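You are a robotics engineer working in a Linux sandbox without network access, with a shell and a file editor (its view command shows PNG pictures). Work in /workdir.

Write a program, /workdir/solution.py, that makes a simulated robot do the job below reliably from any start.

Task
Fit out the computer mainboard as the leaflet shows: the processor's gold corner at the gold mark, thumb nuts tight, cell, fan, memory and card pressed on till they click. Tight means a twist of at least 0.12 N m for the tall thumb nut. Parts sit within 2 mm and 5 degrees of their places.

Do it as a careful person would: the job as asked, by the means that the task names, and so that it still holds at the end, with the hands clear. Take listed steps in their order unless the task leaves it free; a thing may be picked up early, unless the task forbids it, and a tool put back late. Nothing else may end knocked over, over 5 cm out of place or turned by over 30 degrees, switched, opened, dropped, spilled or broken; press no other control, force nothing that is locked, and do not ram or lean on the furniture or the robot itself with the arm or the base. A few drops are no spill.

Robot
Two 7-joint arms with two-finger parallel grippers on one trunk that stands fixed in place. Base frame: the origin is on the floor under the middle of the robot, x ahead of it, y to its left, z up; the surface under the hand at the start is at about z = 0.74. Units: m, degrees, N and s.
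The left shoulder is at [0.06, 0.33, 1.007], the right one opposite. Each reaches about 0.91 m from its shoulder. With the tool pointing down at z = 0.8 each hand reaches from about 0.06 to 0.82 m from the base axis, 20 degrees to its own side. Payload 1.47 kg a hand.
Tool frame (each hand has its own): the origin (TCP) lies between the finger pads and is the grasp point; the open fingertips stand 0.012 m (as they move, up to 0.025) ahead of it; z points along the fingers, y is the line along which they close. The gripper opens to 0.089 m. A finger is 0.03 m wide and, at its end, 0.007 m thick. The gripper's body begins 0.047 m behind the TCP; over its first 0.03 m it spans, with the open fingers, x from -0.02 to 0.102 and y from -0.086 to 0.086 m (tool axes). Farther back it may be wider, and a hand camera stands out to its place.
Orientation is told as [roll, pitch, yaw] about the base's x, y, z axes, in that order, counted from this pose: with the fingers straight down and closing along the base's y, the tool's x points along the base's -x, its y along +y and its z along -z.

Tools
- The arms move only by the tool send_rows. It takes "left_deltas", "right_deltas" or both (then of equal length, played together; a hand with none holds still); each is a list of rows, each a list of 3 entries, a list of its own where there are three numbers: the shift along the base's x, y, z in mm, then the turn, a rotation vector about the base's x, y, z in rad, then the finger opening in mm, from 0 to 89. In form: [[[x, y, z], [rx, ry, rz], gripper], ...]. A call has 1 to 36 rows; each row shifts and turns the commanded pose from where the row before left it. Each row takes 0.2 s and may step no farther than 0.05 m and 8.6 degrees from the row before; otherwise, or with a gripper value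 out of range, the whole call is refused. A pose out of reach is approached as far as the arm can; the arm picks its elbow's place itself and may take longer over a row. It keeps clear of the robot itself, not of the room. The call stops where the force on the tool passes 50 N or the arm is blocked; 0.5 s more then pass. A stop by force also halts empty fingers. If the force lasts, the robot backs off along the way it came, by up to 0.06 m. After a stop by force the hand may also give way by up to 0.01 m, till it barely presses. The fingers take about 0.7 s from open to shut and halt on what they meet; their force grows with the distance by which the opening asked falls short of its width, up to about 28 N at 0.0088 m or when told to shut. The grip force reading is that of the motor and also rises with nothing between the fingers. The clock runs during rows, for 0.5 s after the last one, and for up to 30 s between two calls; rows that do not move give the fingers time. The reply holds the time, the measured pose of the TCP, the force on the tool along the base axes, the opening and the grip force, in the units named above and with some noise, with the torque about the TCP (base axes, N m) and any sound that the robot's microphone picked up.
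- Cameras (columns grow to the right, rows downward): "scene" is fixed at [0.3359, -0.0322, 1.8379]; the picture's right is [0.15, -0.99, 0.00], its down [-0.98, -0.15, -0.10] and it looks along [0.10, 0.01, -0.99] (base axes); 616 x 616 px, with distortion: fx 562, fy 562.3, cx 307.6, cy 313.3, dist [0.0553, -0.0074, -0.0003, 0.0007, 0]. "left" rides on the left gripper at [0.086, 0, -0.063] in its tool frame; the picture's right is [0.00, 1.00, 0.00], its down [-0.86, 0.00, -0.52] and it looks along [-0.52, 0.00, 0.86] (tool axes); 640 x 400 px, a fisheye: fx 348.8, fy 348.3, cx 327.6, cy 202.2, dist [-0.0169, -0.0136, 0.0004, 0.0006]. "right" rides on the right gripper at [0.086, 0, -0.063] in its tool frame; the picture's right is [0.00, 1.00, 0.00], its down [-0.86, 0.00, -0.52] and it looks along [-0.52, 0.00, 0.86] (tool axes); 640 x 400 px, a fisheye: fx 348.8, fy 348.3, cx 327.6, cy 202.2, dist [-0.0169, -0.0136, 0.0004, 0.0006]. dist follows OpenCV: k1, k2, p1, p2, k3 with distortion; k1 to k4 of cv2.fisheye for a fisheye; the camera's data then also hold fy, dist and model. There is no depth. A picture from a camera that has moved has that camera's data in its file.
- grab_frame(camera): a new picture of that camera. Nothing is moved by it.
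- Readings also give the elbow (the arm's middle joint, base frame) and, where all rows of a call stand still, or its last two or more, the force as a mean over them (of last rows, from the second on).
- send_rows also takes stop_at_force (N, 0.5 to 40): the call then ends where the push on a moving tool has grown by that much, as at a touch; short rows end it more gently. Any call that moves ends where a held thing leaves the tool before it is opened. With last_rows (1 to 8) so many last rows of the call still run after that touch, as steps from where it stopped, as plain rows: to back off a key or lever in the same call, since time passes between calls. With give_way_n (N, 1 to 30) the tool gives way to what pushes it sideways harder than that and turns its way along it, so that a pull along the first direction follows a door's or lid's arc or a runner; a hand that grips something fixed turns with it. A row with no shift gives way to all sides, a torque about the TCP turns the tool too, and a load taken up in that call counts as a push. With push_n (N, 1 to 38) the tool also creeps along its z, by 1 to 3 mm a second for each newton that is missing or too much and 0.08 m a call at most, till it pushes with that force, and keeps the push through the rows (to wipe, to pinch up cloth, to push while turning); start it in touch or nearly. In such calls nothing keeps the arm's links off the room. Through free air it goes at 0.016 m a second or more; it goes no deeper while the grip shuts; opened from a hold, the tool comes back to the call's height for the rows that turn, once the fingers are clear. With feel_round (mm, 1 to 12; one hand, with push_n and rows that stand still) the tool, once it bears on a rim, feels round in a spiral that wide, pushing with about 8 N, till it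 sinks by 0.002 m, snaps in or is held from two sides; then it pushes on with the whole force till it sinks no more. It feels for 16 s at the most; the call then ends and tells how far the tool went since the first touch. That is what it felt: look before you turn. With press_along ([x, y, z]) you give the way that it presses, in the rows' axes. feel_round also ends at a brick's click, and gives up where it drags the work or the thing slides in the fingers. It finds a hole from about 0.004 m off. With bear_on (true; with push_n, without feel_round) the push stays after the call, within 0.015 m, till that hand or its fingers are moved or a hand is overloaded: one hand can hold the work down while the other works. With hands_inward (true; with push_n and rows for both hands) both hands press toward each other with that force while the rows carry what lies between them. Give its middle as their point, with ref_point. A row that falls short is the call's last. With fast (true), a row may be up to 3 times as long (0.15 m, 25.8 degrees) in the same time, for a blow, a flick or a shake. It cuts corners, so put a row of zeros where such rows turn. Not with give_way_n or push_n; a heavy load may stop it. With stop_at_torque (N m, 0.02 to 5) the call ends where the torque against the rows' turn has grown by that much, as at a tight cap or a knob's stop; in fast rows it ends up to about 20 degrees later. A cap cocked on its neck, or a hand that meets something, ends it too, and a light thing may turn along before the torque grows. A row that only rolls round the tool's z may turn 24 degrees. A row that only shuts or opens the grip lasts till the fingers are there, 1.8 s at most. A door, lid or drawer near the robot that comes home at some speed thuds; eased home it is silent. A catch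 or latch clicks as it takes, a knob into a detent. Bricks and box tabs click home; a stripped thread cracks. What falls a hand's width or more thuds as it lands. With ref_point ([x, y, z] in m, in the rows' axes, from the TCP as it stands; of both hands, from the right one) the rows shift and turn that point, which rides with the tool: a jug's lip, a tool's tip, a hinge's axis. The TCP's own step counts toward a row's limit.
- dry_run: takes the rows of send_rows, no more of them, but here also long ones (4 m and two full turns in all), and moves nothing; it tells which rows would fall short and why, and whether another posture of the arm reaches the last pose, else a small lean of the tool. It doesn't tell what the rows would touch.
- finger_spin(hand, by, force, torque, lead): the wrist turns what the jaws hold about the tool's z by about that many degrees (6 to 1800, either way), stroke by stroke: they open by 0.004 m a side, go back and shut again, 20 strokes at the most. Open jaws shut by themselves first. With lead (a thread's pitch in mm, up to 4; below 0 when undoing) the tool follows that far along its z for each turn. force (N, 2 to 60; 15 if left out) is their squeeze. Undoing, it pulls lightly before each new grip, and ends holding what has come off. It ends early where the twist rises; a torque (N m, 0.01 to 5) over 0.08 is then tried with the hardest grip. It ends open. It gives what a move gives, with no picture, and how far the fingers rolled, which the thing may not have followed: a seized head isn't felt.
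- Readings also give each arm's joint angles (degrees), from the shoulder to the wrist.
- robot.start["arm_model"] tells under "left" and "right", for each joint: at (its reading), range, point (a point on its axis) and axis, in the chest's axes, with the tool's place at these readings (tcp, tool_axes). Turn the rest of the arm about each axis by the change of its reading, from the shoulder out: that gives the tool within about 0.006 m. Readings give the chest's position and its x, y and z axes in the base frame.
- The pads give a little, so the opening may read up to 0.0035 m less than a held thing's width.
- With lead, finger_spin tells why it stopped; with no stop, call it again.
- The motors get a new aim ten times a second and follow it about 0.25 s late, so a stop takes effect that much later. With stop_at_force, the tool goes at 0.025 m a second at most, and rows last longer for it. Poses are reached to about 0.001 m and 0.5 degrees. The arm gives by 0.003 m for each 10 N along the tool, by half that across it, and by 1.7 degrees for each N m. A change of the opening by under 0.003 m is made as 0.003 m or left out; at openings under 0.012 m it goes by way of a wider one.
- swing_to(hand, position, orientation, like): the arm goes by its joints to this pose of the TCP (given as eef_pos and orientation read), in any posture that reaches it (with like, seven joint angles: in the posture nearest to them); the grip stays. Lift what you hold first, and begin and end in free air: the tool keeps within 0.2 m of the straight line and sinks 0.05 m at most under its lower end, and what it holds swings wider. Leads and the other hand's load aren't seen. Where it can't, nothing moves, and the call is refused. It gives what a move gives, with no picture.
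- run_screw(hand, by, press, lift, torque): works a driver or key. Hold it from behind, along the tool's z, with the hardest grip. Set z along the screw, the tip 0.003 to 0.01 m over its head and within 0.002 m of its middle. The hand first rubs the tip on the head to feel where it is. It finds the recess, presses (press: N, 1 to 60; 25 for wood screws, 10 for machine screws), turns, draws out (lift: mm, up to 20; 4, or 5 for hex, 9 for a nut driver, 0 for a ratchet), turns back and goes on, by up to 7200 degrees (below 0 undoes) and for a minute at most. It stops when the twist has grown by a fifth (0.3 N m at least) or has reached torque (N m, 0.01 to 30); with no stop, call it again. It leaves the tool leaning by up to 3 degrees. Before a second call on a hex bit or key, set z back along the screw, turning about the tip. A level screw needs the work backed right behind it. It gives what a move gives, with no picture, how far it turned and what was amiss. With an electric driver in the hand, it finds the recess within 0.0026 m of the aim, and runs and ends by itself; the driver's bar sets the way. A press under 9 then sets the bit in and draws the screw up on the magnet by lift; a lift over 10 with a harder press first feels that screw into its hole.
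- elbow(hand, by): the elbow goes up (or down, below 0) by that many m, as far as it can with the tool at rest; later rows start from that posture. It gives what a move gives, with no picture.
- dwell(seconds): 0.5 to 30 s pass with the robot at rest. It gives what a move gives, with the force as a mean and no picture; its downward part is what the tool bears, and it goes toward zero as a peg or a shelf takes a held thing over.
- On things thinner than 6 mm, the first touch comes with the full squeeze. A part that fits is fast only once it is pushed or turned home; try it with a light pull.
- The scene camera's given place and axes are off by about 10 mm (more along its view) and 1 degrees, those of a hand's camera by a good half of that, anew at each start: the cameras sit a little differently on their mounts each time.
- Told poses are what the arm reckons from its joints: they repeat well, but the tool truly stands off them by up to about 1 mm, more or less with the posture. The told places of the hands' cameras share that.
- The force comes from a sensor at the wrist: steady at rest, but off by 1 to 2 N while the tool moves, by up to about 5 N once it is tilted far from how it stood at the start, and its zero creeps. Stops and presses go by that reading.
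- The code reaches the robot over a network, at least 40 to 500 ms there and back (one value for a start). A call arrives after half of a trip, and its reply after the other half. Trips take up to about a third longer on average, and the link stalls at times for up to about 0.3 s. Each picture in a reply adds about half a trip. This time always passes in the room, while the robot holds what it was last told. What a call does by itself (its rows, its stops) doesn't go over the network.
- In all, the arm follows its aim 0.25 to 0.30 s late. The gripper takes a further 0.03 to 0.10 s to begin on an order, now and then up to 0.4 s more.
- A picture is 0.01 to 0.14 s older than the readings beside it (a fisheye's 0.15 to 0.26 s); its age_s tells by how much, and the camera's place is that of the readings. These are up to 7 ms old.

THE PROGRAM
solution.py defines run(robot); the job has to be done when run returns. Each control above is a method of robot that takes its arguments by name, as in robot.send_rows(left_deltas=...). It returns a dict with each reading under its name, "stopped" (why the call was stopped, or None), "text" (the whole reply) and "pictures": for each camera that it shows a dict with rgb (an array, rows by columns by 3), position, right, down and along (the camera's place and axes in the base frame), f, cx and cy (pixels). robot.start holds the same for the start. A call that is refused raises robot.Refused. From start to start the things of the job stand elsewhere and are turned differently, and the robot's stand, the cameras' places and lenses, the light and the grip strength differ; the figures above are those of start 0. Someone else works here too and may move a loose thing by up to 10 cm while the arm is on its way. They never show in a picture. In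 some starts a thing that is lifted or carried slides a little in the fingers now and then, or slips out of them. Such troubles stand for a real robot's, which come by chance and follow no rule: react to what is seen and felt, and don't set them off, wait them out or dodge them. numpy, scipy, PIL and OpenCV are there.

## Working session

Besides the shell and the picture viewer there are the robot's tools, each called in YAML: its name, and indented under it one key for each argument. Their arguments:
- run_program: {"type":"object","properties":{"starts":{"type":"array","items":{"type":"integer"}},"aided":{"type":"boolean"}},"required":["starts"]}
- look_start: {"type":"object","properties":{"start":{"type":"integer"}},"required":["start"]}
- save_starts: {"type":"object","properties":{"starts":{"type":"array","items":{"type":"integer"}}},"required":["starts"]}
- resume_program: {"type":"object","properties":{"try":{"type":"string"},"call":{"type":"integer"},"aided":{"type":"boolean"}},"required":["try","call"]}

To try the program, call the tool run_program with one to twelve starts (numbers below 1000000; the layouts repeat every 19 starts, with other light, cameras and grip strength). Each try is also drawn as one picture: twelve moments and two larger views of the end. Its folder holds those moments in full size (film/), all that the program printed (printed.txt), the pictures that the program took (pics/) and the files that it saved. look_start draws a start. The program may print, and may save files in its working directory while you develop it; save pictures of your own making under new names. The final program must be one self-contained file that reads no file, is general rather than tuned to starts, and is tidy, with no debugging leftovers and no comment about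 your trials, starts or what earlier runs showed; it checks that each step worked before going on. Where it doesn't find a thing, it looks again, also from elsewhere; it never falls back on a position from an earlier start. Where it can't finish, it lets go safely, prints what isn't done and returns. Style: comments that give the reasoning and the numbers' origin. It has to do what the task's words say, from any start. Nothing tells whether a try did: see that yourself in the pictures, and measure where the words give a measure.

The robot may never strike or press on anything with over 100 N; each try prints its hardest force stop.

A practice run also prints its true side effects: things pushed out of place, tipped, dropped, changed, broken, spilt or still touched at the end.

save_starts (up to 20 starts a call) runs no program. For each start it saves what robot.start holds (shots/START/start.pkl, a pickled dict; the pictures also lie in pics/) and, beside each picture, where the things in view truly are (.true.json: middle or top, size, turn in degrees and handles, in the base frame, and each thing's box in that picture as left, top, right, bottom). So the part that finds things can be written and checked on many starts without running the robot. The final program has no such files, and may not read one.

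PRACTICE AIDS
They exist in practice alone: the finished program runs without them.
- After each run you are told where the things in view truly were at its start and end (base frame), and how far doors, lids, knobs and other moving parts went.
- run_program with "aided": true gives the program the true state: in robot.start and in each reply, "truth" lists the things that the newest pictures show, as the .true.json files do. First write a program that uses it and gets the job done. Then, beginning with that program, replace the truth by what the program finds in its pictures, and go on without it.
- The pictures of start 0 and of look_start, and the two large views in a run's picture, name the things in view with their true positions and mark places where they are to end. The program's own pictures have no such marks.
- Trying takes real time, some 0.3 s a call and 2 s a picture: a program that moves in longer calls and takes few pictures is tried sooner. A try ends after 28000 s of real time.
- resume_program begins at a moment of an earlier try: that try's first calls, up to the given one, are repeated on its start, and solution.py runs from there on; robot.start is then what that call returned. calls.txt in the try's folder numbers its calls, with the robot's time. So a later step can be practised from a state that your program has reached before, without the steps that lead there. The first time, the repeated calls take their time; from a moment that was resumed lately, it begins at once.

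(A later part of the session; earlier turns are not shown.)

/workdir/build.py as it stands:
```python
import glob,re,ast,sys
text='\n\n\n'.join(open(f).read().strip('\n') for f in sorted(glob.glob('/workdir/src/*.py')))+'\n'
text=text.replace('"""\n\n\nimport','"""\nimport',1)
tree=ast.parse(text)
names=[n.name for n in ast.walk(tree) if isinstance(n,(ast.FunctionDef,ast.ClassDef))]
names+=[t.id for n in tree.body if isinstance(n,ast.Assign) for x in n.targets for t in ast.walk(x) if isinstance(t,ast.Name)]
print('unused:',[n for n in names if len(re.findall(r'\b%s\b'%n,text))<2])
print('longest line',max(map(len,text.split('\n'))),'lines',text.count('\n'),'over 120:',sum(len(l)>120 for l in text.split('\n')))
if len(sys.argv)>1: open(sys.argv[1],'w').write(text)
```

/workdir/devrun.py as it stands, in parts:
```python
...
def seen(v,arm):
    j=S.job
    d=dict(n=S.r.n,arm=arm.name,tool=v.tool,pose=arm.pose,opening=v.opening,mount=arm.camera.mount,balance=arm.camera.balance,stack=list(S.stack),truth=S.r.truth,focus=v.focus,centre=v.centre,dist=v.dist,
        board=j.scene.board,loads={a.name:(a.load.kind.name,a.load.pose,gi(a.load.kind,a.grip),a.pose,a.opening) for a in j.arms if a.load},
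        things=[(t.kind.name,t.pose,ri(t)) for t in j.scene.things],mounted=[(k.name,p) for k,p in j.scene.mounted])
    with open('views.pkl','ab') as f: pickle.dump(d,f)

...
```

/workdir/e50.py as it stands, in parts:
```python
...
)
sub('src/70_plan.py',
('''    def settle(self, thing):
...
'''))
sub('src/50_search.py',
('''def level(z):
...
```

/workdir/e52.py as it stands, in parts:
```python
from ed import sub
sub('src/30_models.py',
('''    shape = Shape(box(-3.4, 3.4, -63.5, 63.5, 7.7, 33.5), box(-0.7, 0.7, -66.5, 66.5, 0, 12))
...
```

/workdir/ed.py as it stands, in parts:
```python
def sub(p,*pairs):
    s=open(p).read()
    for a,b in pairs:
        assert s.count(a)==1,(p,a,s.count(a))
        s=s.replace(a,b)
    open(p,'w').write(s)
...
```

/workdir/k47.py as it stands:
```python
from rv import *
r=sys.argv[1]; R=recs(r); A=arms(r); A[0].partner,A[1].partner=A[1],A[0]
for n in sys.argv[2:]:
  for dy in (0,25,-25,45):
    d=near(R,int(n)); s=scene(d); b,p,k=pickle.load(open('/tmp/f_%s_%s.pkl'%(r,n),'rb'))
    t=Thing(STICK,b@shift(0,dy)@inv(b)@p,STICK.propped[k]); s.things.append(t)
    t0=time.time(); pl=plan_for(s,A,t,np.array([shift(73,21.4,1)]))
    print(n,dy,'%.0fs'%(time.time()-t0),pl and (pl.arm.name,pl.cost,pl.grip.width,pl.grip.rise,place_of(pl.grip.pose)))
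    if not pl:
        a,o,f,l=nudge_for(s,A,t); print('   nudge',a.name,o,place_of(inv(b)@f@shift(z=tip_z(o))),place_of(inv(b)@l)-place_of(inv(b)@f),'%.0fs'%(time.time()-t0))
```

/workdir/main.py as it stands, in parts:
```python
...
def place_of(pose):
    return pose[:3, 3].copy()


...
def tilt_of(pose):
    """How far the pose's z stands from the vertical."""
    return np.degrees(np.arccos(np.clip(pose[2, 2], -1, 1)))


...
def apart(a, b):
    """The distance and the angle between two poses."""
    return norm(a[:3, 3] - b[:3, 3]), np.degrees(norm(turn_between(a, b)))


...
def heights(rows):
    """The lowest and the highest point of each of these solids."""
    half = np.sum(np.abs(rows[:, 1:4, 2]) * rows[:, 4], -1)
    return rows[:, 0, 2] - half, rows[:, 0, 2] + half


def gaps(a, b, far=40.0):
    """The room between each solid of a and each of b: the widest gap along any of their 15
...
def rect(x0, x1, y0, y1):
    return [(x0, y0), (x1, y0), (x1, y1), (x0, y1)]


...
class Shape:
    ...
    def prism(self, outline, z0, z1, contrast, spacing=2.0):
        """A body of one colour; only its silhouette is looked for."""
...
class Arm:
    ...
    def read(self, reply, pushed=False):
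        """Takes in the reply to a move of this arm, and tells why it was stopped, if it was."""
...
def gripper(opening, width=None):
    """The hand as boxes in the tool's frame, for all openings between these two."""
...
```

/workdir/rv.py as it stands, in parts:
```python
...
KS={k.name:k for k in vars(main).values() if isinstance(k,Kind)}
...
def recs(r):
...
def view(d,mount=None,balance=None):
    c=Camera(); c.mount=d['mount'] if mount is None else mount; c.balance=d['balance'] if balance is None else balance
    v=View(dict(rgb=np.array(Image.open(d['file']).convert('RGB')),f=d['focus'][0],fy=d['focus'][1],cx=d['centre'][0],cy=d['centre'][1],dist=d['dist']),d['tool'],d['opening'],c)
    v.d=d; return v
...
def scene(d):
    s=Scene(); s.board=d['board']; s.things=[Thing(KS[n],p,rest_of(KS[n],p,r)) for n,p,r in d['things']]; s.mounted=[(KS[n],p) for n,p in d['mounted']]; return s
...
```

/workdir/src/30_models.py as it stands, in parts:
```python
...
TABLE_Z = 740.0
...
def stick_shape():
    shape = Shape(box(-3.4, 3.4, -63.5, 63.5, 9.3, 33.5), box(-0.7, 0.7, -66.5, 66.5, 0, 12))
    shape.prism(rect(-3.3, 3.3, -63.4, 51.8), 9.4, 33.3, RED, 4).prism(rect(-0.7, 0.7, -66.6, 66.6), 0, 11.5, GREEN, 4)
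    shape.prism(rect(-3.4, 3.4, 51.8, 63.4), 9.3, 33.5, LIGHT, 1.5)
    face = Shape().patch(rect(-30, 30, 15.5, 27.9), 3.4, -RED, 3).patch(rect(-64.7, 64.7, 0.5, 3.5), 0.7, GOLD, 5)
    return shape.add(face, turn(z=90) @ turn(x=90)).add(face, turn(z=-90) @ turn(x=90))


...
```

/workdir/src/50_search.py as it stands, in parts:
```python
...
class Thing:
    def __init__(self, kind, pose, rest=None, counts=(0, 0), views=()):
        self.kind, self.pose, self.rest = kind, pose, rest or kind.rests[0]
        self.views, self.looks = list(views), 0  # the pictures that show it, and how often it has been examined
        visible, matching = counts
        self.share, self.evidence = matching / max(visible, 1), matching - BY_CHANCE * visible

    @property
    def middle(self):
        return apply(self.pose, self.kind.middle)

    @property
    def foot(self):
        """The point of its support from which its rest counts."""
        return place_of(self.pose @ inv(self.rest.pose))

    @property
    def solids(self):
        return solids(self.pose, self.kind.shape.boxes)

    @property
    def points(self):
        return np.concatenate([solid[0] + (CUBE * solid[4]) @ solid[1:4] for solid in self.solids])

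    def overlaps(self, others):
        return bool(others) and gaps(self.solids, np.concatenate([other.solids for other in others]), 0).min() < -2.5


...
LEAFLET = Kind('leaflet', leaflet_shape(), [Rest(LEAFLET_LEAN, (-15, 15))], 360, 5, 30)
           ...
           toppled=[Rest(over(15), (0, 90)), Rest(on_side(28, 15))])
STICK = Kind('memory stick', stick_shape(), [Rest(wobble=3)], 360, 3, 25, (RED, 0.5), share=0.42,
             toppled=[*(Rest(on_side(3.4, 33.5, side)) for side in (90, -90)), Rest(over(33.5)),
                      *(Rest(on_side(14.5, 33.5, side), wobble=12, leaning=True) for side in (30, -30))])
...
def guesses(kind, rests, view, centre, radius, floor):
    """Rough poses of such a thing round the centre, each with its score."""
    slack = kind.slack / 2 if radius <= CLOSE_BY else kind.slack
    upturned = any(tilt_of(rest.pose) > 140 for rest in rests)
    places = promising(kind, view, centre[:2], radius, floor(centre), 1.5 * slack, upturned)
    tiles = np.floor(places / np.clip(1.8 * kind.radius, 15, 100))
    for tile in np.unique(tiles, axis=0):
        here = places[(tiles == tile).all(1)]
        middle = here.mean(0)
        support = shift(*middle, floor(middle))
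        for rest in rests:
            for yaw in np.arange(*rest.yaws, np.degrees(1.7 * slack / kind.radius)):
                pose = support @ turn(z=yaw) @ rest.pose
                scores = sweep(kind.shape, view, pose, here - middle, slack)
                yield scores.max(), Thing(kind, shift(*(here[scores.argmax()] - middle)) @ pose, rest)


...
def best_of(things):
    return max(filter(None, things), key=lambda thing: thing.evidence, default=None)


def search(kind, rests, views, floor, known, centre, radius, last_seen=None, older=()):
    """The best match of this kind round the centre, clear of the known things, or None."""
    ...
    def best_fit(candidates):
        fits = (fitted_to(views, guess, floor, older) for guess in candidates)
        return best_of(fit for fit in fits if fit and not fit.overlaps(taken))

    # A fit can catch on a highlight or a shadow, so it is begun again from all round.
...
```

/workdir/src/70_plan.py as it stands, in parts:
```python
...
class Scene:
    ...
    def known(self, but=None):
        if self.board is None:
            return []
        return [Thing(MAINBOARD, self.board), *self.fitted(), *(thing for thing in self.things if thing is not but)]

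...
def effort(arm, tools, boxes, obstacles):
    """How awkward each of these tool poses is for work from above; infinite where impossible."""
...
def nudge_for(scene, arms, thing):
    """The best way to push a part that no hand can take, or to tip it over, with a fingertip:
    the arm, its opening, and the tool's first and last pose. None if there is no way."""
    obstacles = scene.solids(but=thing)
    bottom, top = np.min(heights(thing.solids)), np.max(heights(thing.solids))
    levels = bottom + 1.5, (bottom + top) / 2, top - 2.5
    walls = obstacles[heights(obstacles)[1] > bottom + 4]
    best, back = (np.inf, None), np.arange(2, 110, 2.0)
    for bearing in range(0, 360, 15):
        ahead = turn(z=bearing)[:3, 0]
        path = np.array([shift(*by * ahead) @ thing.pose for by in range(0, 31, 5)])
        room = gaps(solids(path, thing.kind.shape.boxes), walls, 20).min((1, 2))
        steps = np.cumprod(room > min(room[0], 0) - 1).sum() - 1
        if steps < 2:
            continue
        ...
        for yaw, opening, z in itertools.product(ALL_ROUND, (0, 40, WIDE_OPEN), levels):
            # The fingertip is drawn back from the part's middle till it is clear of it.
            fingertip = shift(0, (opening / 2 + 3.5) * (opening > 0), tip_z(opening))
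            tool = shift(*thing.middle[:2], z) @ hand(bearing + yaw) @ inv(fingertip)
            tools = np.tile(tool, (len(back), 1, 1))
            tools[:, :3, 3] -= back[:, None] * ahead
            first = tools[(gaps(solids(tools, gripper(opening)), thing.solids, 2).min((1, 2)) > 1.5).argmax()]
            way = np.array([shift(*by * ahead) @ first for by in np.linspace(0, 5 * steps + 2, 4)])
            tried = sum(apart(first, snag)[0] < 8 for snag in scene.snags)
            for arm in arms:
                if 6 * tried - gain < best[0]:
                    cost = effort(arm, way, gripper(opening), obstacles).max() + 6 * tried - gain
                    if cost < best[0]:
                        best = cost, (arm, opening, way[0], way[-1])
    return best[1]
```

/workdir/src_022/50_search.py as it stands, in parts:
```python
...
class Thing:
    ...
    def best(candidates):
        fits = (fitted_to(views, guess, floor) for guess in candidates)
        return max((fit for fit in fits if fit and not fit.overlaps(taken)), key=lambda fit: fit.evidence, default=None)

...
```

```bash
cd /workdir && cat > e53.py <<'EOF'
from ed import sub
sub('src/30_models.py',
('''9.4, 33.3, RED, 4).prism(rect(-0.7, 0.7, -66.6, 66.6), 0, 11.5, GREEN, 4)''','''9.4, 33.3, RED, 4)'''))
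sub('src/50_search.py',
('''    upturned = any(tilt_of(rest.pose) > 140 for rest in rests)
''','''    upturned = kind is not STICK and any(tilt_of(rest.pose) > 140 for rest in rests)  # a stick is red all round
'''),
('(RED, 0.5), share=0.42','(RED, 0.5), share=0.5'),
('''        return best_of(fit for fit in fits if fit and not fit.overlaps(taken))
''','''        return best_of(fit for fit in fits if fit and not fit.overlaps(taken) and not fit.buried)
'''),
('''    def overlaps(self, others):
''','''    @property
    def buried(self):
        """Whether it sticks in the table by more than a picture may err."""
        return self.kind is not LEAFLET and np.min(heights(self.solids)) < TABLE_Z - 6

    def overlaps(self, others):
'''))
sub('src/70_plan.py',
('''    levels = bottom + 1.5, (bottom + top) / 2, top - 2.5
''','''    levels = bottom + 1.5, (bottom + top) / 2, top - 3
'''),
('''            tried = sum(apart(first, snag)[0] < 8 for snag in scene.snags)
            for arm in arms:
                if 6 * tried - gain < best[0]:
                    cost = effort(arm, way, gripper(opening), obstacles).max() + 6 * tried - gain
''','''            # A fingertip that would only just meet the part may well miss it.
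            bite = min(-gaps(solids(way, gripper(opening)), thing.solids, 2).min(), 7)
            handicap = 6 * sum(apart(first, snag)[0] < 8 for snag in scene.snags) - gain - bite
            for arm in arms:
                if bite > 1 and handicap < best[0]:
                    cost = effort(arm, way, gripper(opening), obstacles).max() + handicap
'''))
EOF
python3 e53.py; cat > k52.py <<'EOF'
from rv import *
# replays the first survey offline for some kinds
kinds=[KS[n] for n in sys.argv[1].split(',')]
for r in sys.argv[2:]:
    R=recs(r); S=[i for i,d in enumerate(R) if d['stack']==['survey']][:11]; V=[view(R[i]) for i in S]
    s=scene(R[S[-1]+1]); old=list(s.things); out=[]
    for kind in kinds:
        s.things=[t for t in old if SEARCH_ORDER.index(t.kind)<SEARCH_ORDER.index(kind)]
        for _ in range(len(SEATS[kind].places)+1):
            f=search(kind,kind.rests,V,s.floor,s.known(),place_of(s.board),700)
            if f: s.things.append(f); out.append('%.2f/%.0f/%.1f'%(f.share,f.evidence,min(norm(f.middle-t.middle) for t in old if t.kind is kind)))
            else: out.append('none')
    print(r,*out)
EOF
python3 k52.py "memory stick" $(for s in 0 1 2 3 4 5; do echo 34_$s; done) 31_228 31_229 31_230 > /tmp/a.txt & python3 k52.py "memory stick" $(for s in 6 7 8 9 10 11; do echo 34_$s; done) 31_240 31_241 31_239; wait; cat /tmp/a.txt
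```

```text
34_6 0.63/187/1.8 0.62/186/1.0 none
34_7 0.71/204/1.7 0.65/134/6.1 none
34_8 0.72/243/0.7 0.67/179/1.2 none
34_9 0.65/210/1.3 0.63/194/1.9 none
34_10 0.69/210/2.0 0.65/177/1.2 none
34_11 0.90/132/0.2 0.79/127/0.4 none
31_240 0.70/160/1.4 0.63/151/1.5 none
31_241 0.68/190/1.0 0.85/98/0.0 none
31_239 0.69/113/4.5 0.85/114/0.3 none
34_0 0.66/174/0.8 0.83/96/0.4 none
34_1 0.69/175/0.7 0.85/85/0.4 none
34_2 0.71/204/2.0 0.62/149/1.2 none
34_3 0.76/187/0.5 0.96/86/0.2 none
34_4 0.69/209/1.8 0.69/141/1.3 none
34_5 0.62/196/0.8 0.62/168/1.8 none
31_228 0.68/186/0.8 0.86/100/0.4 none
31_229 0.67/144/0.5 0.77/62/0.5 none
31_230 0.67/197/1.7 0.61/153/0.3 none
```

```bash
cd /workdir && sed -i 's/(RED, 0.5), share=0.5/(RED, 0.5), share=0.47/' src/50_search.py && cat > k53.py <<'EOF'
from rv import *
# how deep the recorded finds stuck in the table (after settling, which lifts by up to 4)
import re
W={}
for f in glob.glob('runs/03[0-7]_start*/views.pkl'):
    r='%d_%s'%(int(f[5:8]),f.split('start')[1].split('/')[0]); seen=set()
    try: R=recs(r)
    except Exception: continue
    for d in R:
        for n,p,k in d['things']:
            key=(n,round(p[0,3],2))
            if key in seen or n=='leaflet': continue
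            seen.add(key); z=np.min(heights(solids(p,KS[n].shape.boxes)))-TABLE_Z
            W.setdefault(n,[]).append((round(z,1),r,d['n']))
for n,v in W.items(): print(n,len(v),sorted(v)[:6])
EOF
python3 k53.py | sed 's/np.float64//g'
```

```text
peg mat 44 [((-1.2), '34_10', 84), ((-1.2), '34_5', 84), ((-1.0), '31_235', 84), ((-1.0), '32_108', 84), ((-1.0), '34_11', 84), ((-1.0), '37_3', 84)]
clip mat 44 [((-1.2), '34_6', 84), ((-0.9), '37_6', 84), ((-0.8), '30_220', 84), ((-0.8), '32_228', 84), ((-0.8), '34_10', 84), ((-0.6), '31_231', 84)]
memory stick 230 [((-14.0), '34_2', 276), ((-8.4), '34_4', 513), ((-7.1), '34_4', 508), ((-7.0), '34_3', 456), ((-6.0), '34_3', 289), ((-5.9), '34_0', 276)]
card 56 [((-0.5), '37_2', 407), ((-0.3), '31_229', 93), ((-0.3), '31_240', 84), ((-0.3), '31_240', 1038), ((-0.3), '32_208', 84), ((-0.3), '32_229', 93)]
fan 48 [((-0.3), '32_208', 84), ((-0.3), '32_232', 84), ((-0.3), '32_240', 84), ((-0.3), '34_5', 84), ((-0.3), '34_7', 84), ((-0.3), '37_5', 84)]
heat sink 46 [((-0.3), '30_220', 84), ((-0.3), '32_240', 84), ((-0.3), '34_2', 84), ((-0.3), '37_2', 84), ((-0.2), '31_240', 84), ((-0.2), '34_7', 84)]
processor 44 [((10.5), '32_231', 84), ((10.9), '31_229', 93), ((10.9), '37_1', 84), ((11.0), '31_231', 84), ((11.0), '32_108', 84), ((11.1), '32_208', 84)]
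thumb nut 192 [((-3.2), '32_97', 85), ((-1.0), '34_0', 84), ((-0.6), '32_235', 84), ((-0.3), '30_220', 84), ((-0.3), '31_228', 84), ((-0.3), '31_228', 84)]
cell 50 [((-0.0), '32_97', 138), ((0.2), '32_97', 145), ((4.1), '32_97', 111), ((10.7), '32_236', 84), ((10.8), '31_229', 93), ((10.8), '32_108', 84)]
spacer 195 [((-0.3), '30_213', 84), ((-0.3), '30_220', 199), ((-0.3), '32_108', 84), ((-0.3), '32_230', 84), ((-0.3), '32_236', 84), ((-0.3), '34_7', 84)]
```

```bash
cd /workdir && sed -i 's/< TABLE_Z - 6$/< TABLE_Z - 8/' src/50_search.py && python3 k47.py 34_5 291 333 | cut -c1-120 && python3 build.py solution.py && cp solution.py sol_038.py && rm -rf src_038 && cp -r src src_038 && python3 -c "import ast;ast.parse(open('solution.py').read())"
```

```text
291 0 1s None
   nudge left 40 [ 96.69 -58.05  22.31] [-0.82 11.97 -0.  ] 2s
291 25 3s ('left', np.float64(32.62890975321906), np.float64(17.540982570687532), np.float64(30.88917056386772), array([
291 -25 3s ('left', np.float64(32.87890975321906), np.float64(17.540982570687532), np.float64(30.89330413378509), array(
291 45 2s ('left', np.float64(31.351131975441284), np.float64(17.540982570687532), np.float64(30.88917056386772), array(
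333 0 1s None
   nudge right 88.0 [ 17.3  100.75  14.86] [  2.17 -31.93   0.  ] 1s
333 25 2s ('left', np.float64(32.93446530877462), np.float64(26.295618688804467), np.float64(26.076584129176307), array(
333 -25 3s ('left', np.float64(34.62890975321906), np.float64(13.310923062719098), np.float64(12.091830397210058), array
333 45 2s ('left', np.float64(31.351131975441284), np.float64(26.295618688804467), np.float64(26.076584129176307), array
unused: []
longest line 120 lines 2273 over 120: 0
```

run_program:
  starts: [266,267,268,269,270,273,274,277,278,279]

```text
start 266: the program ran to its end; ended at 1903 s after 1017 calls; force stops 0; side effects: none; picture: runs/038_start266/film.png
truly, at the start (base frame, m): computer mainboard middle [0.629, 0.021, 0.761], turned -88.0 degrees; processor middle [0.56, 0.205, 0.753], turned -90.0 degrees; finned heat sink middle [0.524, -0.182, 0.759], turned 176.0 degrees; nylon spacer middle [0.718, 0.228, 0.75], turned -31.0 degrees; nylon spacer middle [0.618, 0.328, 0.75], turned 126.0 degrees; nylon spacer middle [0.388, 0.355, 0.746], turned 30.0 degrees; nylon spacer middle [0.423, 0.043, 0.746], turned 33.0 degrees; coin cell middle [0.56, 0.29, 0.753], turned -90.0 degrees; tall thumb nut middle [0.711, 0.417, 0.747], turned -5.0 degrees; tall thumb nut middle [0.666, 0.306, 0.752], turned -138.0 degrees; tall thumb nut middle [0.664, 0.257, 0.752], turned -75.0 degrees; tall thumb nut middle [0.77, 0.211, 0.747], turned -8.0 degrees; square fan middle [0.394, -0.282, 0.747], turned 132.0 degrees; memory stick middle [0.679, -0.189, 0.761], turned -83.0 degrees; memory stick middle [0.684, -0.231, 0.761], turned -83.0 degrees; network card middle [0.636, -0.314, 0.752], turned -105.0 degrees
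truly, at the end (base frame, m): computer mainboard middle [0.629, 0.021, 0.761], turned -88.0 degrees; finned heat sink middle [0.66, 0.04, 0.783], turned 92.0 degrees; nylon spacer middle [0.622, 0.076, 0.762], turned -91.0 degrees; nylon spacer middle [0.696, 0.078, 0.762], turned 26.0 degrees; nylon spacer middle [0.624, 0.001, 0.762], turned -112.0 degrees; coin cell middle [0.585, 0.077, 0.759], turned 92.0 degrees; tall thumb nut middle [0.699, 0.003, 0.793], turned -111.0 degrees; tall thumb nut middle [0.622, 0.076, 0.793], turned -129.0 degrees; tall thumb nut middle [0.624, 0.001, 0.793], turned 114.0 degrees; tall thumb nut middle [0.696, 0.078, 0.793], turned -6.0 degrees; square fan middle [0.66, 0.04, 0.805], turned -178.0 degrees; memory stick middle [0.652, -0.033, 0.774], turned -88.0 degrees; memory stick middle [0.653, -0.052, 0.774], turned -88.0 degrees; network card middle [0.556, 0.048, 0.789], turned -89.0 degrees; peg rest middle [0.628, 0.26, 0.748], turned -90.0 degrees; card rest middle [0.688, -0.263, 0.746], turned -83.0 degrees

start 267: the program ran to its end; ended at 1804 s after 1017 calls; force stops 0; side effects: none; picture: runs/038_start267/film.png
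truly, at the start (base frame, m): computer mainboard middle [0.618, -0.035, 0.761], turned -90.0 degrees; processor middle [0.56, 0.155, 0.753], turned -90.0 degrees; finned heat sink middle [0.431, -0.222, 0.759], turned 128.0 degrees; nylon spacer middle [0.453, 0.045, 0.746], turned -147.0 degrees; nylon spacer middle [0.478, 0.338, 0.746], turned -2.0 degrees; nylon spacer middle [0.773, 0.194, 0.746], turned -116.0 degrees; nylon spacer middle [0.468, 0.218, 0.746], turned -69.0 degrees; coin cell middle [0.56, 0.24, 0.753], turned -90.0 degrees; tall thumb nut middle [0.67, 0.281, 0.752], turned 67.0 degrees; tall thumb nut middle [0.706, 0.185, 0.752], turned -69.0 degrees; tall thumb nut middle [0.739, 0.154, 0.75], turned 8.0 degrees; tall thumb nut middle [0.755, 0.077, 0.748], turned -136.0 degrees; square fan middle [0.499, -0.342, 0.747], turned -21.0 degrees; memory stick middle [0.69, -0.194, 0.761], turned -89.0 degrees; memory stick middle [0.69, -0.236, 0.761], turned -89.0 degrees; network card middle [0.645, -0.441, 0.748], turned 170.0 degrees
truly, at the end (base frame, m): computer mainboard middle [0.618, -0.035, 0.761], turned -90.0 degrees; finned heat sink middle [0.65, -0.018, 0.783], turned 90.0 degrees; nylon spacer middle [0.612, -0.055, 0.762], turned 155.0 degrees; nylon spacer middle [0.688, 0.02, 0.762], turned -49.0 degrees; nylon spacer middle [0.612, 0.02, 0.762], turned -66.0 degrees; coin cell middle [0.576, 0.023, 0.759], turned -90.0 degrees; tall thumb nut middle [0.687, 0.02, 0.793], turned 49.0 degrees; tall thumb nut middle [0.612, -0.055, 0.793], turned 174.0 degrees; tall thumb nut middle [0.687, -0.055, 0.793], turned 139.0 degrees; tall thumb nut middle [0.612, 0.02, 0.793], turned 80.0 degrees; square fan middle [0.65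, -0.018, 0.805], turned 0.0 degrees; memory stick middle [0.64, -0.089, 0.774], turned -90.0 degrees; memory stick middle [0.64, -0.108, 0.774], turned -90.0 degrees; network card middle [0.546, -0.006, 0.789], turned -90.0 degrees; peg rest middle [0.627, 0.21, 0.748], turned -90.0 degrees; card rest middle [0.691, -0.268, 0.746], turned -89.0 degrees
the memory stick lies otherwise than it seemed; trying again

start 268: the program ran to its end; ended at 2474 s after 1321 calls; force stops 0; side effects: none; picture: runs/038_start268/film.png
truly, at the start (base frame, m): computer mainboard middle [0.683, 0.025, 0.761], turned -96.0 degrees; processor middle [0.61, 0.205, 0.753], turned -90.0 degrees; finned heat sink middle [0.492, -0.107, 0.759], turned -65.0 degrees; nylon spacer middle [0.537, 0.297, 0.746], turned 118.0 degrees; nylon spacer middle [0.707, 0.18, 0.75], turned -42.0 degrees; nylon spacer middle [0.513, 0.179, 0.746], turned 74.0 degrees; nylon spacer middle [0.496, 0.04, 0.746], turned -16.0 degrees; coin cell middle [0.61, 0.29, 0.753], turned -90.0 degrees; tall thumb nut middle [0.719, 0.352, 0.752], turned -178.0 degrees; tall thumb nut middle [0.723, 0.276, 0.752], turned 45.0 degrees; tall thumb nut middle [0.86, 0.257, 0.747], turned -80.0 degrees; tall thumb nut middle [0.751, 0.174, 0.752], turned -19.0 degrees; square fan middle [0.595, -0.421, 0.747], turned 11.0 degrees; memory stick middle [0.739, -0.134, 0.761], turned -92.0 degrees; memory stick middle [0.738, -0.176, 0.761], turned -92.0 degrees; network card middle [0.725, -0.345, 0.75], turned 20.0 degrees
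truly, at the end (base frame, m): computer mainboard middle [0.682, 0.025, 0.761], turned -96.0 degrees; finned heat sink middle [0.715, 0.04, 0.783], turned -96.0 degrees; nylon spacer middle [0.681, 0.081, 0.762], turned 81.0 degrees; nylon spacer middle [0.674, 0.006, 0.762], turned -116.0 degrees; nylon spacer middle [0.756, 0.073, 0.762], turned -17.0 degrees; coin cell middle [0.646, 0.087, 0.759], turned 84.0 degrees; tall thumb nut middle [0.682, 0.081, 0.793], turned 168.0 degrees; tall thumb nut middle [0.757, 0.073, 0.793], turned -73.0 degrees; tall thumb nut middle [0.749, -0.001, 0.793], turned 79.0 degrees; tall thumb nut middle [0.674, 0.006, 0.793], turned 136.0 degrees; square fan middle [0.715, 0.04, 0.805], turned 84.0 degrees; memory stick middle [0.698, -0.031, 0.774], turned -96.0 degrees; memory stick middle [0.696, -0.05, 0.774], turned -96.0 degrees; network card middle [0.614, 0.062, 0.789], turned -95.0 degrees; peg rest middle [0.678, 0.26, 0.748], turned -90.0 degrees
the processor has slipped out of the fingers; trying again
the fingers did not get hold of the processor; trying again
the fingers did not get hold of the processor; trying again
the fingers did not get hold of the processor; trying again
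the processor has slipped out of the fingers; trying again
the fingers did not get hold of the processor; trying again
the thumb nut lies otherwise than it seemed; trying again

start 269: the program ran to its end; ended at 1851 s after 1001 calls; force stops 0; side effects: none; picture: runs/038_start269/film.png
truly, at the start (base frame, m): computer mainboard middle [0.637, 0.009, 0.761], turned -92.0 degrees; processor middle [0.56, 0.205, 0.753], turned -90.0 degrees; finned heat sink middle [0.452, -0.088, 0.759], turned -1.0 degrees; nylon spacer middle [0.437, 0.091, 0.746], turned -61.0 degrees; nylon spacer middle [0.552, 0.389, 0.746], turned -154.0 degrees; nylon spacer middle [0.629, 0.452, 0.746], turned -28.0 degrees; nylon spacer middle [0.449, 0.347, 0.746], turned -154.0 degrees; coin cell middle [0.56, 0.29, 0.753], turned -90.0 degrees; tall thumb nut middle [0.735, 0.396, 0.747], turned -118.0 degrees; tall thumb nut middle [0.794, 0.264, 0.747], turned -84.0 degrees; tall thumb nut middle [0.76, 0.195, 0.747], turned 57.0 degrees; tall thumb nut middle [0.706, 0.156, 0.75], turned -155.0 degrees; square fan middle [0.403, -0.222, 0.747], turned 63.0 degrees; memory stick middle [0.642, -0.188, 0.761], turned -80.0 degrees; memory stick middle [0.649, -0.229, 0.761], turned -80.0 degrees; network card middle [0.632, -0.369, 0.751], turned -35.0 degrees
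truly, at the end (base frame, m): computer mainboard middle [0.636, 0.009, 0.761], turned -92.0 degrees; finned heat sink middle [0.668, 0.025, 0.783], turned 88.0 degrees; nylon spacer middle [0.629, -0.01, 0.762], turned -73.0 degrees; nylon spacer middle [0.707, 0.062, 0.762], turned 172.0 degrees; nylon spacer middle [0.633, 0.065, 0.762], turned 152.0 degrees; coin cell middle [0.596, 0.069, 0.759], turned 90.0 degrees; tall thumb nut middle [0.632, 0.065, 0.793], turned 110.0 degrees; tall thumb nut middle [0.629, -0.01, 0.793], turned 154.0 degrees; tall thumb nut middle [0.704, -0.013, 0.793], turned 31.0 degrees; tall thumb nut middle [0.707, 0.062, 0.793], turned 5.0 degrees; square fan middle [0.668, 0.025, 0.805], turned 88.0 degrees; memory stick middle [0.656, -0.045, 0.774], turned -92.0 degrees; memory stick middle [0.655, -0.065, 0.774], turned -92.0 degrees; network card middle [0.565, 0.041, 0.789], turned -92.0 degrees; peg rest middle [0.628, 0.26, 0.748], turned -90.0 degrees; card rest middle [0.654, -0.261, 0.746], turned -80.0 degrees
the thumb nut lies otherwise than it seemed; trying again

start 270: the program ran to its end; ended at 2409 s after 1298 calls; force stops 0; side effects: none; picture: runs/038_start270/film.png
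truly, at the start (base frame, m): computer mainboard middle [0.618, 0.015, 0.761], turned -90.0 degrees; processor middle [0.525, 0.223, 0.753], turned -66.0 degrees; finned heat sink middle [0.503, -0.2, 0.759], turned -153.0 degrees; nylon spacer middle [0.756, -0.002, 0.746], turned -3.0 degrees; nylon spacer middle [0.633, 0.376, 0.75], turned -153.0 degrees; nylon spacer middle [0.649, 0.311, 0.75], turned 45.0 degrees; nylon spacer middle [0.474, 0.103, 0.746], turned -14.0 degrees; coin cell middle [0.489, 0.3, 0.753], turned -66.0 degrees; tall thumb nut middle [0.759, 0.37, 0.747], turned 37.0 degrees; tall thumb nut middle [0.797, 0.248, 0.748], turned 53.0 degrees; tall thumb nut middle [0.682, 0.322, 0.749], turned 145.0 degrees; tall thumb nut middle [0.673, 0.265, 0.752], turned -118.0 degrees; square fan middle [0.402, -0.313, 0.747], turned -34.0 degrees; memory stick middle [0.679, -0.155, 0.761], turned -96.0 degrees; memory stick middle [0.674, -0.197, 0.761], turned -96.0 degrees; network card middle [0.69, -0.301, 0.752], turned -110.0 degrees
truly, at the end (base frame, m): computer mainboard middle [0.617, 0.014, 0.761], turned -90.0 degrees; finned heat sink middle [0.649, 0.032, 0.783], turned -90.0 degrees; nylon spacer middle [0.687, 0.07, 0.762], turned -35.0 degrees; nylon spacer middle [0.612, 0.07, 0.762], turned 109.0 degrees; nylon spacer middle [0.612, -0.006, 0.762], turned -70.0 degrees; coin cell middle [0.575, 0.072, 0.759], turned 172.0 degrees; tall thumb nut middle [0.612, 0.07, 0.793], turned -63.0 degrees; tall thumb nut middle [0.687, -0.005, 0.793], turned 126.0 degrees; tall thumb nut middle [0.612, -0.005, 0.793], turned -180.0 degrees; tall thumb nut middle [0.687, 0.07, 0.793], turned 141.0 degrees; square fan middle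 [0.649, 0.032, 0.805], turned 0.0 degrees; memory stick middle [0.639, -0.039, 0.774], turned -90.0 degrees; memory stick middle [0.639, -0.058, 0.774], turned -90.0 degrees; network card middle [0.546, 0.044, 0.789], turned -89.0 degrees; peg rest middle [0.564, 0.301, 0.748], turned -66.0 degrees; card rest middle [0.671, -0.229, 0.746], turned -96.0 degrees
the thumb nut has slipped out of the fingers; trying again
the thumb nut has slipped out of the fingers; trying again
the thumb nut lies otherwise than it seemed; trying again
the memory stick has slipped out of the fingers; trying again
the fingers did not get hold of the memory stick; trying again
the memory stick is not where it was; trying again
the memory stick lies otherwise than it seemed; trying again

start 273: the program ran to its end; ended at 2078 s after 1076 calls; force stops 0; side effects: none; picture: runs/038_start273/film.png
truly, at the start (base frame, m): computer mainboard middle [0.638, 0.003, 0.761], turned -84.0 degrees; processor middle [0.61, 0.205, 0.753], turned -90.0 degrees; finned heat sink middle [0.531, -0.218, 0.759], turned -87.0 degrees; nylon spacer middle [0.483, 0.157, 0.746], turned 26.0 degrees; nylon spacer middle [0.692, 0.333, 0.75], turned -157.0 degrees; nylon spacer middle [0.505, 0.261, 0.746], turned -119.0 degrees; nylon spacer middle [0.464, -0.042, 0.746], turned 53.0 degrees; coin cell middle [0.61, 0.29, 0.753], turned -90.0 degrees; tall thumb nut middle [0.594, 0.393, 0.747], turned 115.0 degrees; tall thumb nut middle [0.782, 0.267, 0.749], turned 127.0 degrees; tall thumb nut middle [0.731, 0.203, 0.752], turned -92.0 degrees; tall thumb nut middle [0.779, 0.163, 0.749], turned 164.0 degrees; square fan middle [0.408, -0.23, 0.747], turned 51.0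 degrees; memory stick middle [0.733, -0.155, 0.761], turned -90.0 degrees; memory stick middle [0.733, -0.197, 0.761], turned -90.0 degrees; network card middle [0.758, -0.288, 0.752], turned -97.0 degrees
truly, at the end (base frame, m): computer mainboard middle [0.637, 0.002, 0.761], turned -84.0 degrees; finned heat sink middle [0.667, 0.023, 0.783], turned -85.0 degrees; nylon spacer middle [0.701, 0.064, 0.762], turned -69.0 degrees; nylon spacer middle [0.633, -0.018, 0.762], turned 119.0 degrees; nylon spacer middle [0.626, 0.057, 0.762], turned -107.0 degrees; coin cell middle [0.589, 0.056, 0.759], turned -174.0 degrees; tall thumb nut middle [0.626, 0.057, 0.793], turned -109.0 degrees; tall thumb nut middle [0.633, -0.018, 0.793], turned 53.0 degrees; tall thumb nut middle [0.7, 0.064, 0.793], turned 88.0 degrees; tall thumb nut middle [0.708, -0.011, 0.793], turned -27.0 degrees; square fan middle [0.667, 0.023, 0.805], turned 96.0 degrees; memory stick middle [0.664, -0.049, 0.774], turned -85.0 degrees; memory stick middle [0.666, -0.068, 0.774], turned -84.0 degrees; network card middle [0.563, 0.025, 0.789], turned -84.0 degrees; peg rest middle [0.678, 0.26, 0.748], turned -90.0 degrees
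the memory stick lies otherwise than it seemed; trying again

start 274: the program ran to its end; ended at 1911 s after 978 calls; force stops 0; side effects: none; picture: runs/038_start274/film.png
truly, at the start (base frame, m): computer mainboard middle [0.645, 0.071, 0.761], turned -86.0 degrees; processor middle [0.552, 0.291, 0.753], turned -102.0 degrees; finned heat sink middle [0.338, -0.118, 0.759], turned 112.0 degrees; nylon spacer middle [0.44, 0.133, 0.746], turned 163.0 degrees; nylon spacer middle [0.688, 0.301, 0.75], turned -132.0 degrees; nylon spacer middle [0.808, 0.375, 0.746], turned -93.0 degrees; nylon spacer middle [0.505, 0.123, 0.746], turned -69.0 degrees; coin cell middle [0.569, 0.374, 0.753], turned -102.0 degrees; tall thumb nut middle [0.683, 0.44, 0.75], turned 72.0 degrees; tall thumb nut middle [0.672, 0.335, 0.752], turned -107.0 degrees; tall thumb nut middle [0.633, 0.307, 0.755], turned -11.0 degrees; tall thumb nut middle [0.701, 0.256, 0.752], turned -107.0 degrees; square fan middle [0.5, -0.204, 0.747], turned -52.0 degrees; memory stick middle [0.65, -0.134, 0.761], turned -84.0 degrees; memory stick middle [0.654, -0.175, 0.761], turned -84.0 degrees; network card middle [0.635, -0.299, 0.748], turned -167.0 degrees
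truly, at the end (base frame, m): computer mainboard middle [0.645, 0.071, 0.761], turned -86.0 degrees; processor middle [0.676, 0.091, 0.762], turned -87.0 degrees; finned heat sink middle [0.677, 0.092, 0.783], turned 94.0 degrees; nylon spacer middle [0.716, 0.056, 0.762], turned -96.0 degrees; coin cell middle [0.6, 0.126, 0.759], turned -172.0 degrees; tall thumb nut middle [0.681, 0.442, 0.749], turned 124.0 degrees; tall thumb nut middle [0.636, 0.126, 0.793], turned 33.0 degrees; tall thumb nut middle [0.641, 0.051, 0.793], turned -178.0 degrees; tall thumb nut middle [0.711, 0.131, 0.793], turned -144.0 degrees; square fan middle [0.5, -0.204, 0.747], turned -52.0 degrees; memory stick middle [0.65, -0.134, 0.761], turned -84.0 degrees; memory stick middle [0.654, -0.176, 0.761], turned -84.0 degrees; network card middle [0.635, -0.298, 0.748], turned -167.0 degrees; peg rest middle [0.63, 0.333, 0.748], turned -101.0 degrees; card rest middle [0.658, -0.208, 0.746], turned -84.0 degrees
the thumb nut is not where it was; trying again
the thumb nut is not where it was; trying again
the thumb nut is not where it was; trying again
the thumb nut lies otherwise than it seemed; trying again
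the thumb nut lies otherwise than it seemed; trying again
the fingers did not get hold of the thumb nut; trying again
the thumb nut lies otherwise than it seemed; trying again
the fingers did not get hold of the thumb nut; trying again
the thumb nut is not where it was; trying again
the fingers did not get hold of the thumb nut; trying again
the thumb nut is not where it was; trying again
the thumb nut is not where it was; trying again
the thumb nut is not where it was; trying again
the thumb nut lies otherwise than it seemed; trying again
the fingers did not get hold of the thumb nut; trying again
the thumb nut is not where it was; trying again
the thumb nut is not where it was; trying again
the thumb nut is not where it was; trying again
the thumb nut lies otherwise than it seemed; trying again
the fingers did not get hold of the thumb nut; trying again
the thumb nut is not where it was; trying again
the thumb nut lies otherwise than it seemed; trying again
the thumb nut is not where it was; trying again
the thumb nut is not where it was; trying again
the thumb nut lies otherwise than it seemed; trying again
the thumb nut lies otherwise than it seemed; trying again
the thumb nut is not where it was; trying again
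Stopped, as the thumb nut could not be fitted. Not done: 1 x thumb nut, 1 x fan, 2 x memory stick, 1 x card

start 277: the program ran to its end; ended at 2031 s after 1029 calls; force stops 0; side effects: none; picture: runs/038_start277/film.png
truly, at the start (base frame, m): computer mainboard middle [0.618, 0.015, 0.761], turned -90.0 degrees; processor middle [0.56, 0.205, 0.753], turned -90.0 degrees; finned heat sink middle [0.429, -0.093, 0.759], turned -154.0 degrees; nylon spacer middle [0.446, 0.132, 0.746], turned -149.0 degrees; nylon spacer middle [0.472, 0.071, 0.746], turned -99.0 degrees; nylon spacer middle [0.705, 0.345, 0.75], turned 127.0 degrees; nylon spacer middle [0.763, 0.071, 0.746], turned -134.0 degrees; coin cell middle [0.56, 0.29, 0.753], turned -90.0 degrees; tall thumb nut middle [0.771, 0.333, 0.748], turned -174.0 degrees; tall thumb nut middle [0.696, 0.284, 0.766], turned 90.0 degrees; tall thumb nut middle [0.808, 0.274, 0.748], turned -113.0 degrees; tall thumb nut middle [0.762, 0.12, 0.747], turned -113.0 degrees; square fan middle [0.447, -0.282, 0.747], turned -68.0 degrees; memory stick middle [0.613, -0.154, 0.761], turned -70.0 degrees; memory stick middle [0.627, -0.194, 0.761], turned -70.0 degrees; network card middle [0.69, -0.293, 0.752], turned -47.0 degrees
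truly, at the end (base frame, m): computer mainboard middle [0.618, 0.015, 0.761], turned -90.0 degrees; processor middle [0.65, 0.033, 0.762], turned -91.0 degrees; finned heat sink middle [0.65, 0.032, 0.783], turned -90.0 degrees; nylon spacer middle [0.612, 0.071, 0.762], turned -76.0 degrees; nylon spacer middle [0.687, 0.071, 0.762], turned -22.0 degrees; nylon spacer middle [0.613, -0.005, 0.762], turned -178.0 degrees; coin cell middle [0.576, 0.073, 0.759], turned 90.0 degrees; tall thumb nut middle [0.612, 0.07, 0.793], turned 101.0 degrees; tall thumb nut middle [0.687, 0.07, 0.793], turned -21.0 degrees; tall thumb nut middle [0.687, -0.005, 0.793], turned -94.0 degrees; tall thumb nut middle [0.612, -0.005, 0.793], turned -156.0 degrees; square fan middle [0.65, 0.032, 0.805], turned -90.0 degrees; memory stick middle [0.64, -0.058, 0.774], turned -90.0 degrees; memory stick middle [0.64, -0.039, 0.774], turned -90.0 degrees; network card middle [0.546, 0.045, 0.789], turned -90.0 degrees; peg rest middle [0.628, 0.26, 0.748], turned -90.0 degrees
the memory stick lies otherwise than it seemed; trying again

start 278: the program ran to its end; ended at 2101 s after 1256 calls; force stops 0; side effects: none; picture: runs/038_start278/film.png
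truly, at the start (base frame, m): computer mainboard middle [0.582, 0.005, 0.761], turned -93.0 degrees; processor middle [0.542, 0.24, 0.753], turned -95.0 degrees; finned heat sink middle [0.469, -0.189, 0.759], turned -27.0 degrees; nylon spacer middle [0.579, 0.359, 0.75], turned 61.0 degrees; nylon spacer middle [0.47, 0.185, 0.746], turned -65.0 degrees; nylon spacer middle [0.517, 0.324, 0.75], turned -24.0 degrees; nylon spacer middle [0.437, 0.129, 0.746], turned 172.0 degrees; coin cell middle [0.549, 0.325, 0.753], turned -95.0 degrees; tall thumb nut middle [0.687, 0.415, 0.747], turned -131.0 degrees; tall thumb nut middle [0.771, 0.294, 0.747], turned 75.0 degrees; tall thumb nut middle [0.684, 0.207, 0.752], turned 60.0 degrees; tall thumb nut middle [0.73, 0.087, 0.747], turned 126.0 degrees; square fan middle [0.383, -0.385, 0.747], turned 49.0 degrees; memory stick middle [0.643, -0.159, 0.761], turned -87.0 degrees; memory stick middle [0.645, -0.201, 0.761], turned -87.0 degrees; network card middle [0.71, -0.343, 0.75], turned 157.0 degrees
truly, at the end (base frame, m): computer mainboard middle [0.581, 0.004, 0.761], turned -93.0 degrees; finned heat sink middle [0.614, 0.019, 0.783], turned -94.0 degrees; nylon spacer middle [0.574, -0.015, 0.762], turned -56.0 degrees; nylon spacer middle [0.579, 0.059, 0.762], turned -124.0 degrees; nylon spacer middle [0.654, 0.055, 0.762], turned 11.0 degrees; coin cell middle [0.542, 0.064, 0.759], turned -173.0 degrees; tall thumb nut middle [0.574, -0.015, 0.793], turned 93.0 degrees; tall thumb nut middle [0.579, 0.059, 0.793], turned 105.0 degrees; tall thumb nut middle [0.654, 0.055, 0.793], turned 32.0 degrees; tall thumb nut middle [0.649, -0.02, 0.793], turned -117.0 degrees; square fan middle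 [0.614, 0.019, 0.805], turned -3.0 degrees; memory stick middle [0.598, -0.071, 0.774], turned -93.0 degrees; memory stick middle [0.6, -0.051, 0.774], turned -93.0 degrees; network card middle [0.511, 0.038, 0.789], turned -93.0 degrees; peg rest middle [0.614, 0.289, 0.748], turned -95.0 degrees; card rest middle [0.647, -0.234, 0.746], turned -87.0 degrees
the spacer is not where it was; trying again
the memory stick does not go in; trying again

start 279: the program ran to its end; ended at 1672 s after 987 calls; force stops 0; side effects: none; picture: runs/038_start279/film.png
truly, at the start (base frame, m): computer mainboard middle [0.615, 0.02, 0.761], turned -91.0 degrees; processor middle [0.481, 0.206, 0.753], turned -94.0 degrees; finned heat sink middle [0.337, -0.046, 0.759], turned -108.0 degrees; nylon spacer middle [0.719, 0.427, 0.746], turned 156.0 degrees; nylon spacer middle [0.656, 0.391, 0.746], turned -92.0 degrees; nylon spacer middle [0.758, 0.037, 0.746], turned -120.0 degrees; nylon spacer middle [0.691, 0.192, 0.746], turned -27.0 degrees; coin cell middle [0.488, 0.291, 0.753], turned -94.0 degrees; tall thumb nut middle [0.775, 0.326, 0.747], turned 93.0 degrees; tall thumb nut middle [0.564, 0.297, 0.752], turned -175.0 degrees; tall thumb nut middle [0.647, 0.214, 0.752], turned -98.0 degrees; tall thumb nut middle [0.592, 0.174, 0.752], turned 163.0 degrees; square fan middle [0.462, -0.303, 0.747], turned -73.0 degrees; memory stick middle [0.679, -0.176, 0.761], turned -99.0 degrees; memory stick middle [0.672, -0.217, 0.761], turned -99.0 degrees; network card middle [0.734, -0.334, 0.752], turned -88.0 degrees
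truly, at the end (base frame, m): computer mainboard middle [0.614, 0.019, 0.761], turned -92.0 degrees; finned heat sink middle [0.647, 0.036, 0.783], turned -92.0 degrees; nylon spacer middle [0.61, 0.075, 0.762], turned 121.0 degrees; nylon spacer middle [0.685, 0.073, 0.762], turned -146.0 degrees; nylon spacer middle [0.609, 0.0, 0.762], turned -21.0 degrees; coin cell middle [0.574, 0.078, 0.759], turned 173.0 degrees; tall thumb nut middle [0.61, 0.075, 0.793], turned -146.0 degrees; tall thumb nut middle [0.683, -0.002, 0.793], turned 125.0 degrees; tall thumb nut middle [0.608, 0.0, 0.793], turned 178.0 degrees; tall thumb nut middle [0.685, 0.073, 0.793], turned 122.0 degrees; square fan middle [0.647, 0.036, 0.805], turned 88.0 degrees; memory stick middle [0.635, -0.035, 0.774], turned -92.0 degrees; memory stick middle [0.634, -0.055, 0.774], turned -92.0 degrees; network card middle [0.544, 0.051, 0.789], turned -92.0 degrees; peg rest middle [0.553, 0.256, 0.748], turned -94.0 degrees; card rest middle [0.667, -0.249, 0.746], turned -99.0 degrees
the thumb nut lies otherwise than it seemed; trying again
the thumb nut lies otherwise than it seemed; trying again
```

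```bash
cd /workdir; ls runs/038_start274/pics | wc -l; ls runs/038_start274/pics | tail -5; cat sheet.py; grep -n "grab_frame" runs/038_start274/calls.txt | sed -n 95,125p | cut -c1-100; head -3 runs/038_start274/calls.txt | cut -c1-300
```

```text
408
992_right.png
995_right.json
995_right.png
997_right.json
997_right.png
import sys,glob,cv2,numpy as np,os
run,a,b=sys.argv[1],int(sys.argv[2]),int(sys.argv[3]); cols=int(sys.argv[4]) if len(sys.argv)>4 else 4
d=glob.glob('runs/%03d_start%s'%(int(run.split('_')[0]),run.split('_')[1]))[0]
F=sorted((int(os.path.basename(f).split('_')[0]),f) for f in glob.glob(d+'/pics/*.png'))
F=[(n,f) for n,f in F if a<=n<=b]; w=1600//cols; h=w*400//640
T=[]
for n,f in F:
    im=cv2.resize(cv2.imread(f),(w,h),interpolation=cv2.INTER_AREA); cv2.putText(im,os.path.basename(f)[:-4],(4,16),0,0.55,(0,255,255),2); T.append(im)
while len(T)%cols: T.append(np.zeros_like(T[0]))
cv2.imwrite('/tmp/sheet.png',np.vstack([np.hstack(T[i:i+cols]) for i in range(0,len(T),cols)])); print(len(F))
569:569 976.8 s grab_frame
572:572 985.0 s grab_frame
574:574 986.7 s grab_frame
583:583 1005.4 s grab_frame
587:587 1010.6 s grab_frame
588:588 1010.6 s grab_frame
594:594 1020.4 s grab_frame
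595:595 1020.4 s grab_frame
602:602 1030.2 s grab_frame
605:605 1032.7 s grab_frame
614:614 1045.6 s grab_frame
676:676 1175.1 s grab_frame
678:678 1176.5 s grab_frame
682:682 1182.4 s grab_frame
685:685 1184.7 s grab_frame
688:688 1206.9 s grab_frame
690:690 1208.6 s grab_frame
693:693 1214.2 s grab_frame
696:696 1216.6 s grab_frame
699:699 1242.9 s grab_frame
701:701 1244.5 s grab_frame
704:704 1254.0 s grab_frame
707:707 1256.6 s grab_frame
710:710 1262.3 s grab_frame
712:712 1264.0 s grab_frame
715:715 1273.1 s grab_frame
717:717 1274.8 s grab_frame
720:720 1282.1 s grab_frame
722:722 1283.8 s grab_frame
732:732 1302.6 s grab_frame
735:735 1306.7 s grab_frame
1 3.6 s swing_to
2 4.8 s send_rows
3 9.6 s swing_to
```

```bash
cd /workdir && python3 sheet.py 38_274 676 790 4; cat runs/038_start274/pics/995_right.json | head -c 900
```

```text
19
{"position": [0.7135, -0.1784, 0.9319], "right": [0.1025, -0.9942, -0.0318], "down": [-0.8782, -0.1054, 0.4665], "along": [-0.4672, -0.0199, -0.8839], "f": 348.8, "cx": 327.6, "cy": 202.2, "fy": 348.3, "dist": [-0.0169, -0.0136, 0.0004, 0.0006], "model": "fisheye", "age_s": 0.164}
```

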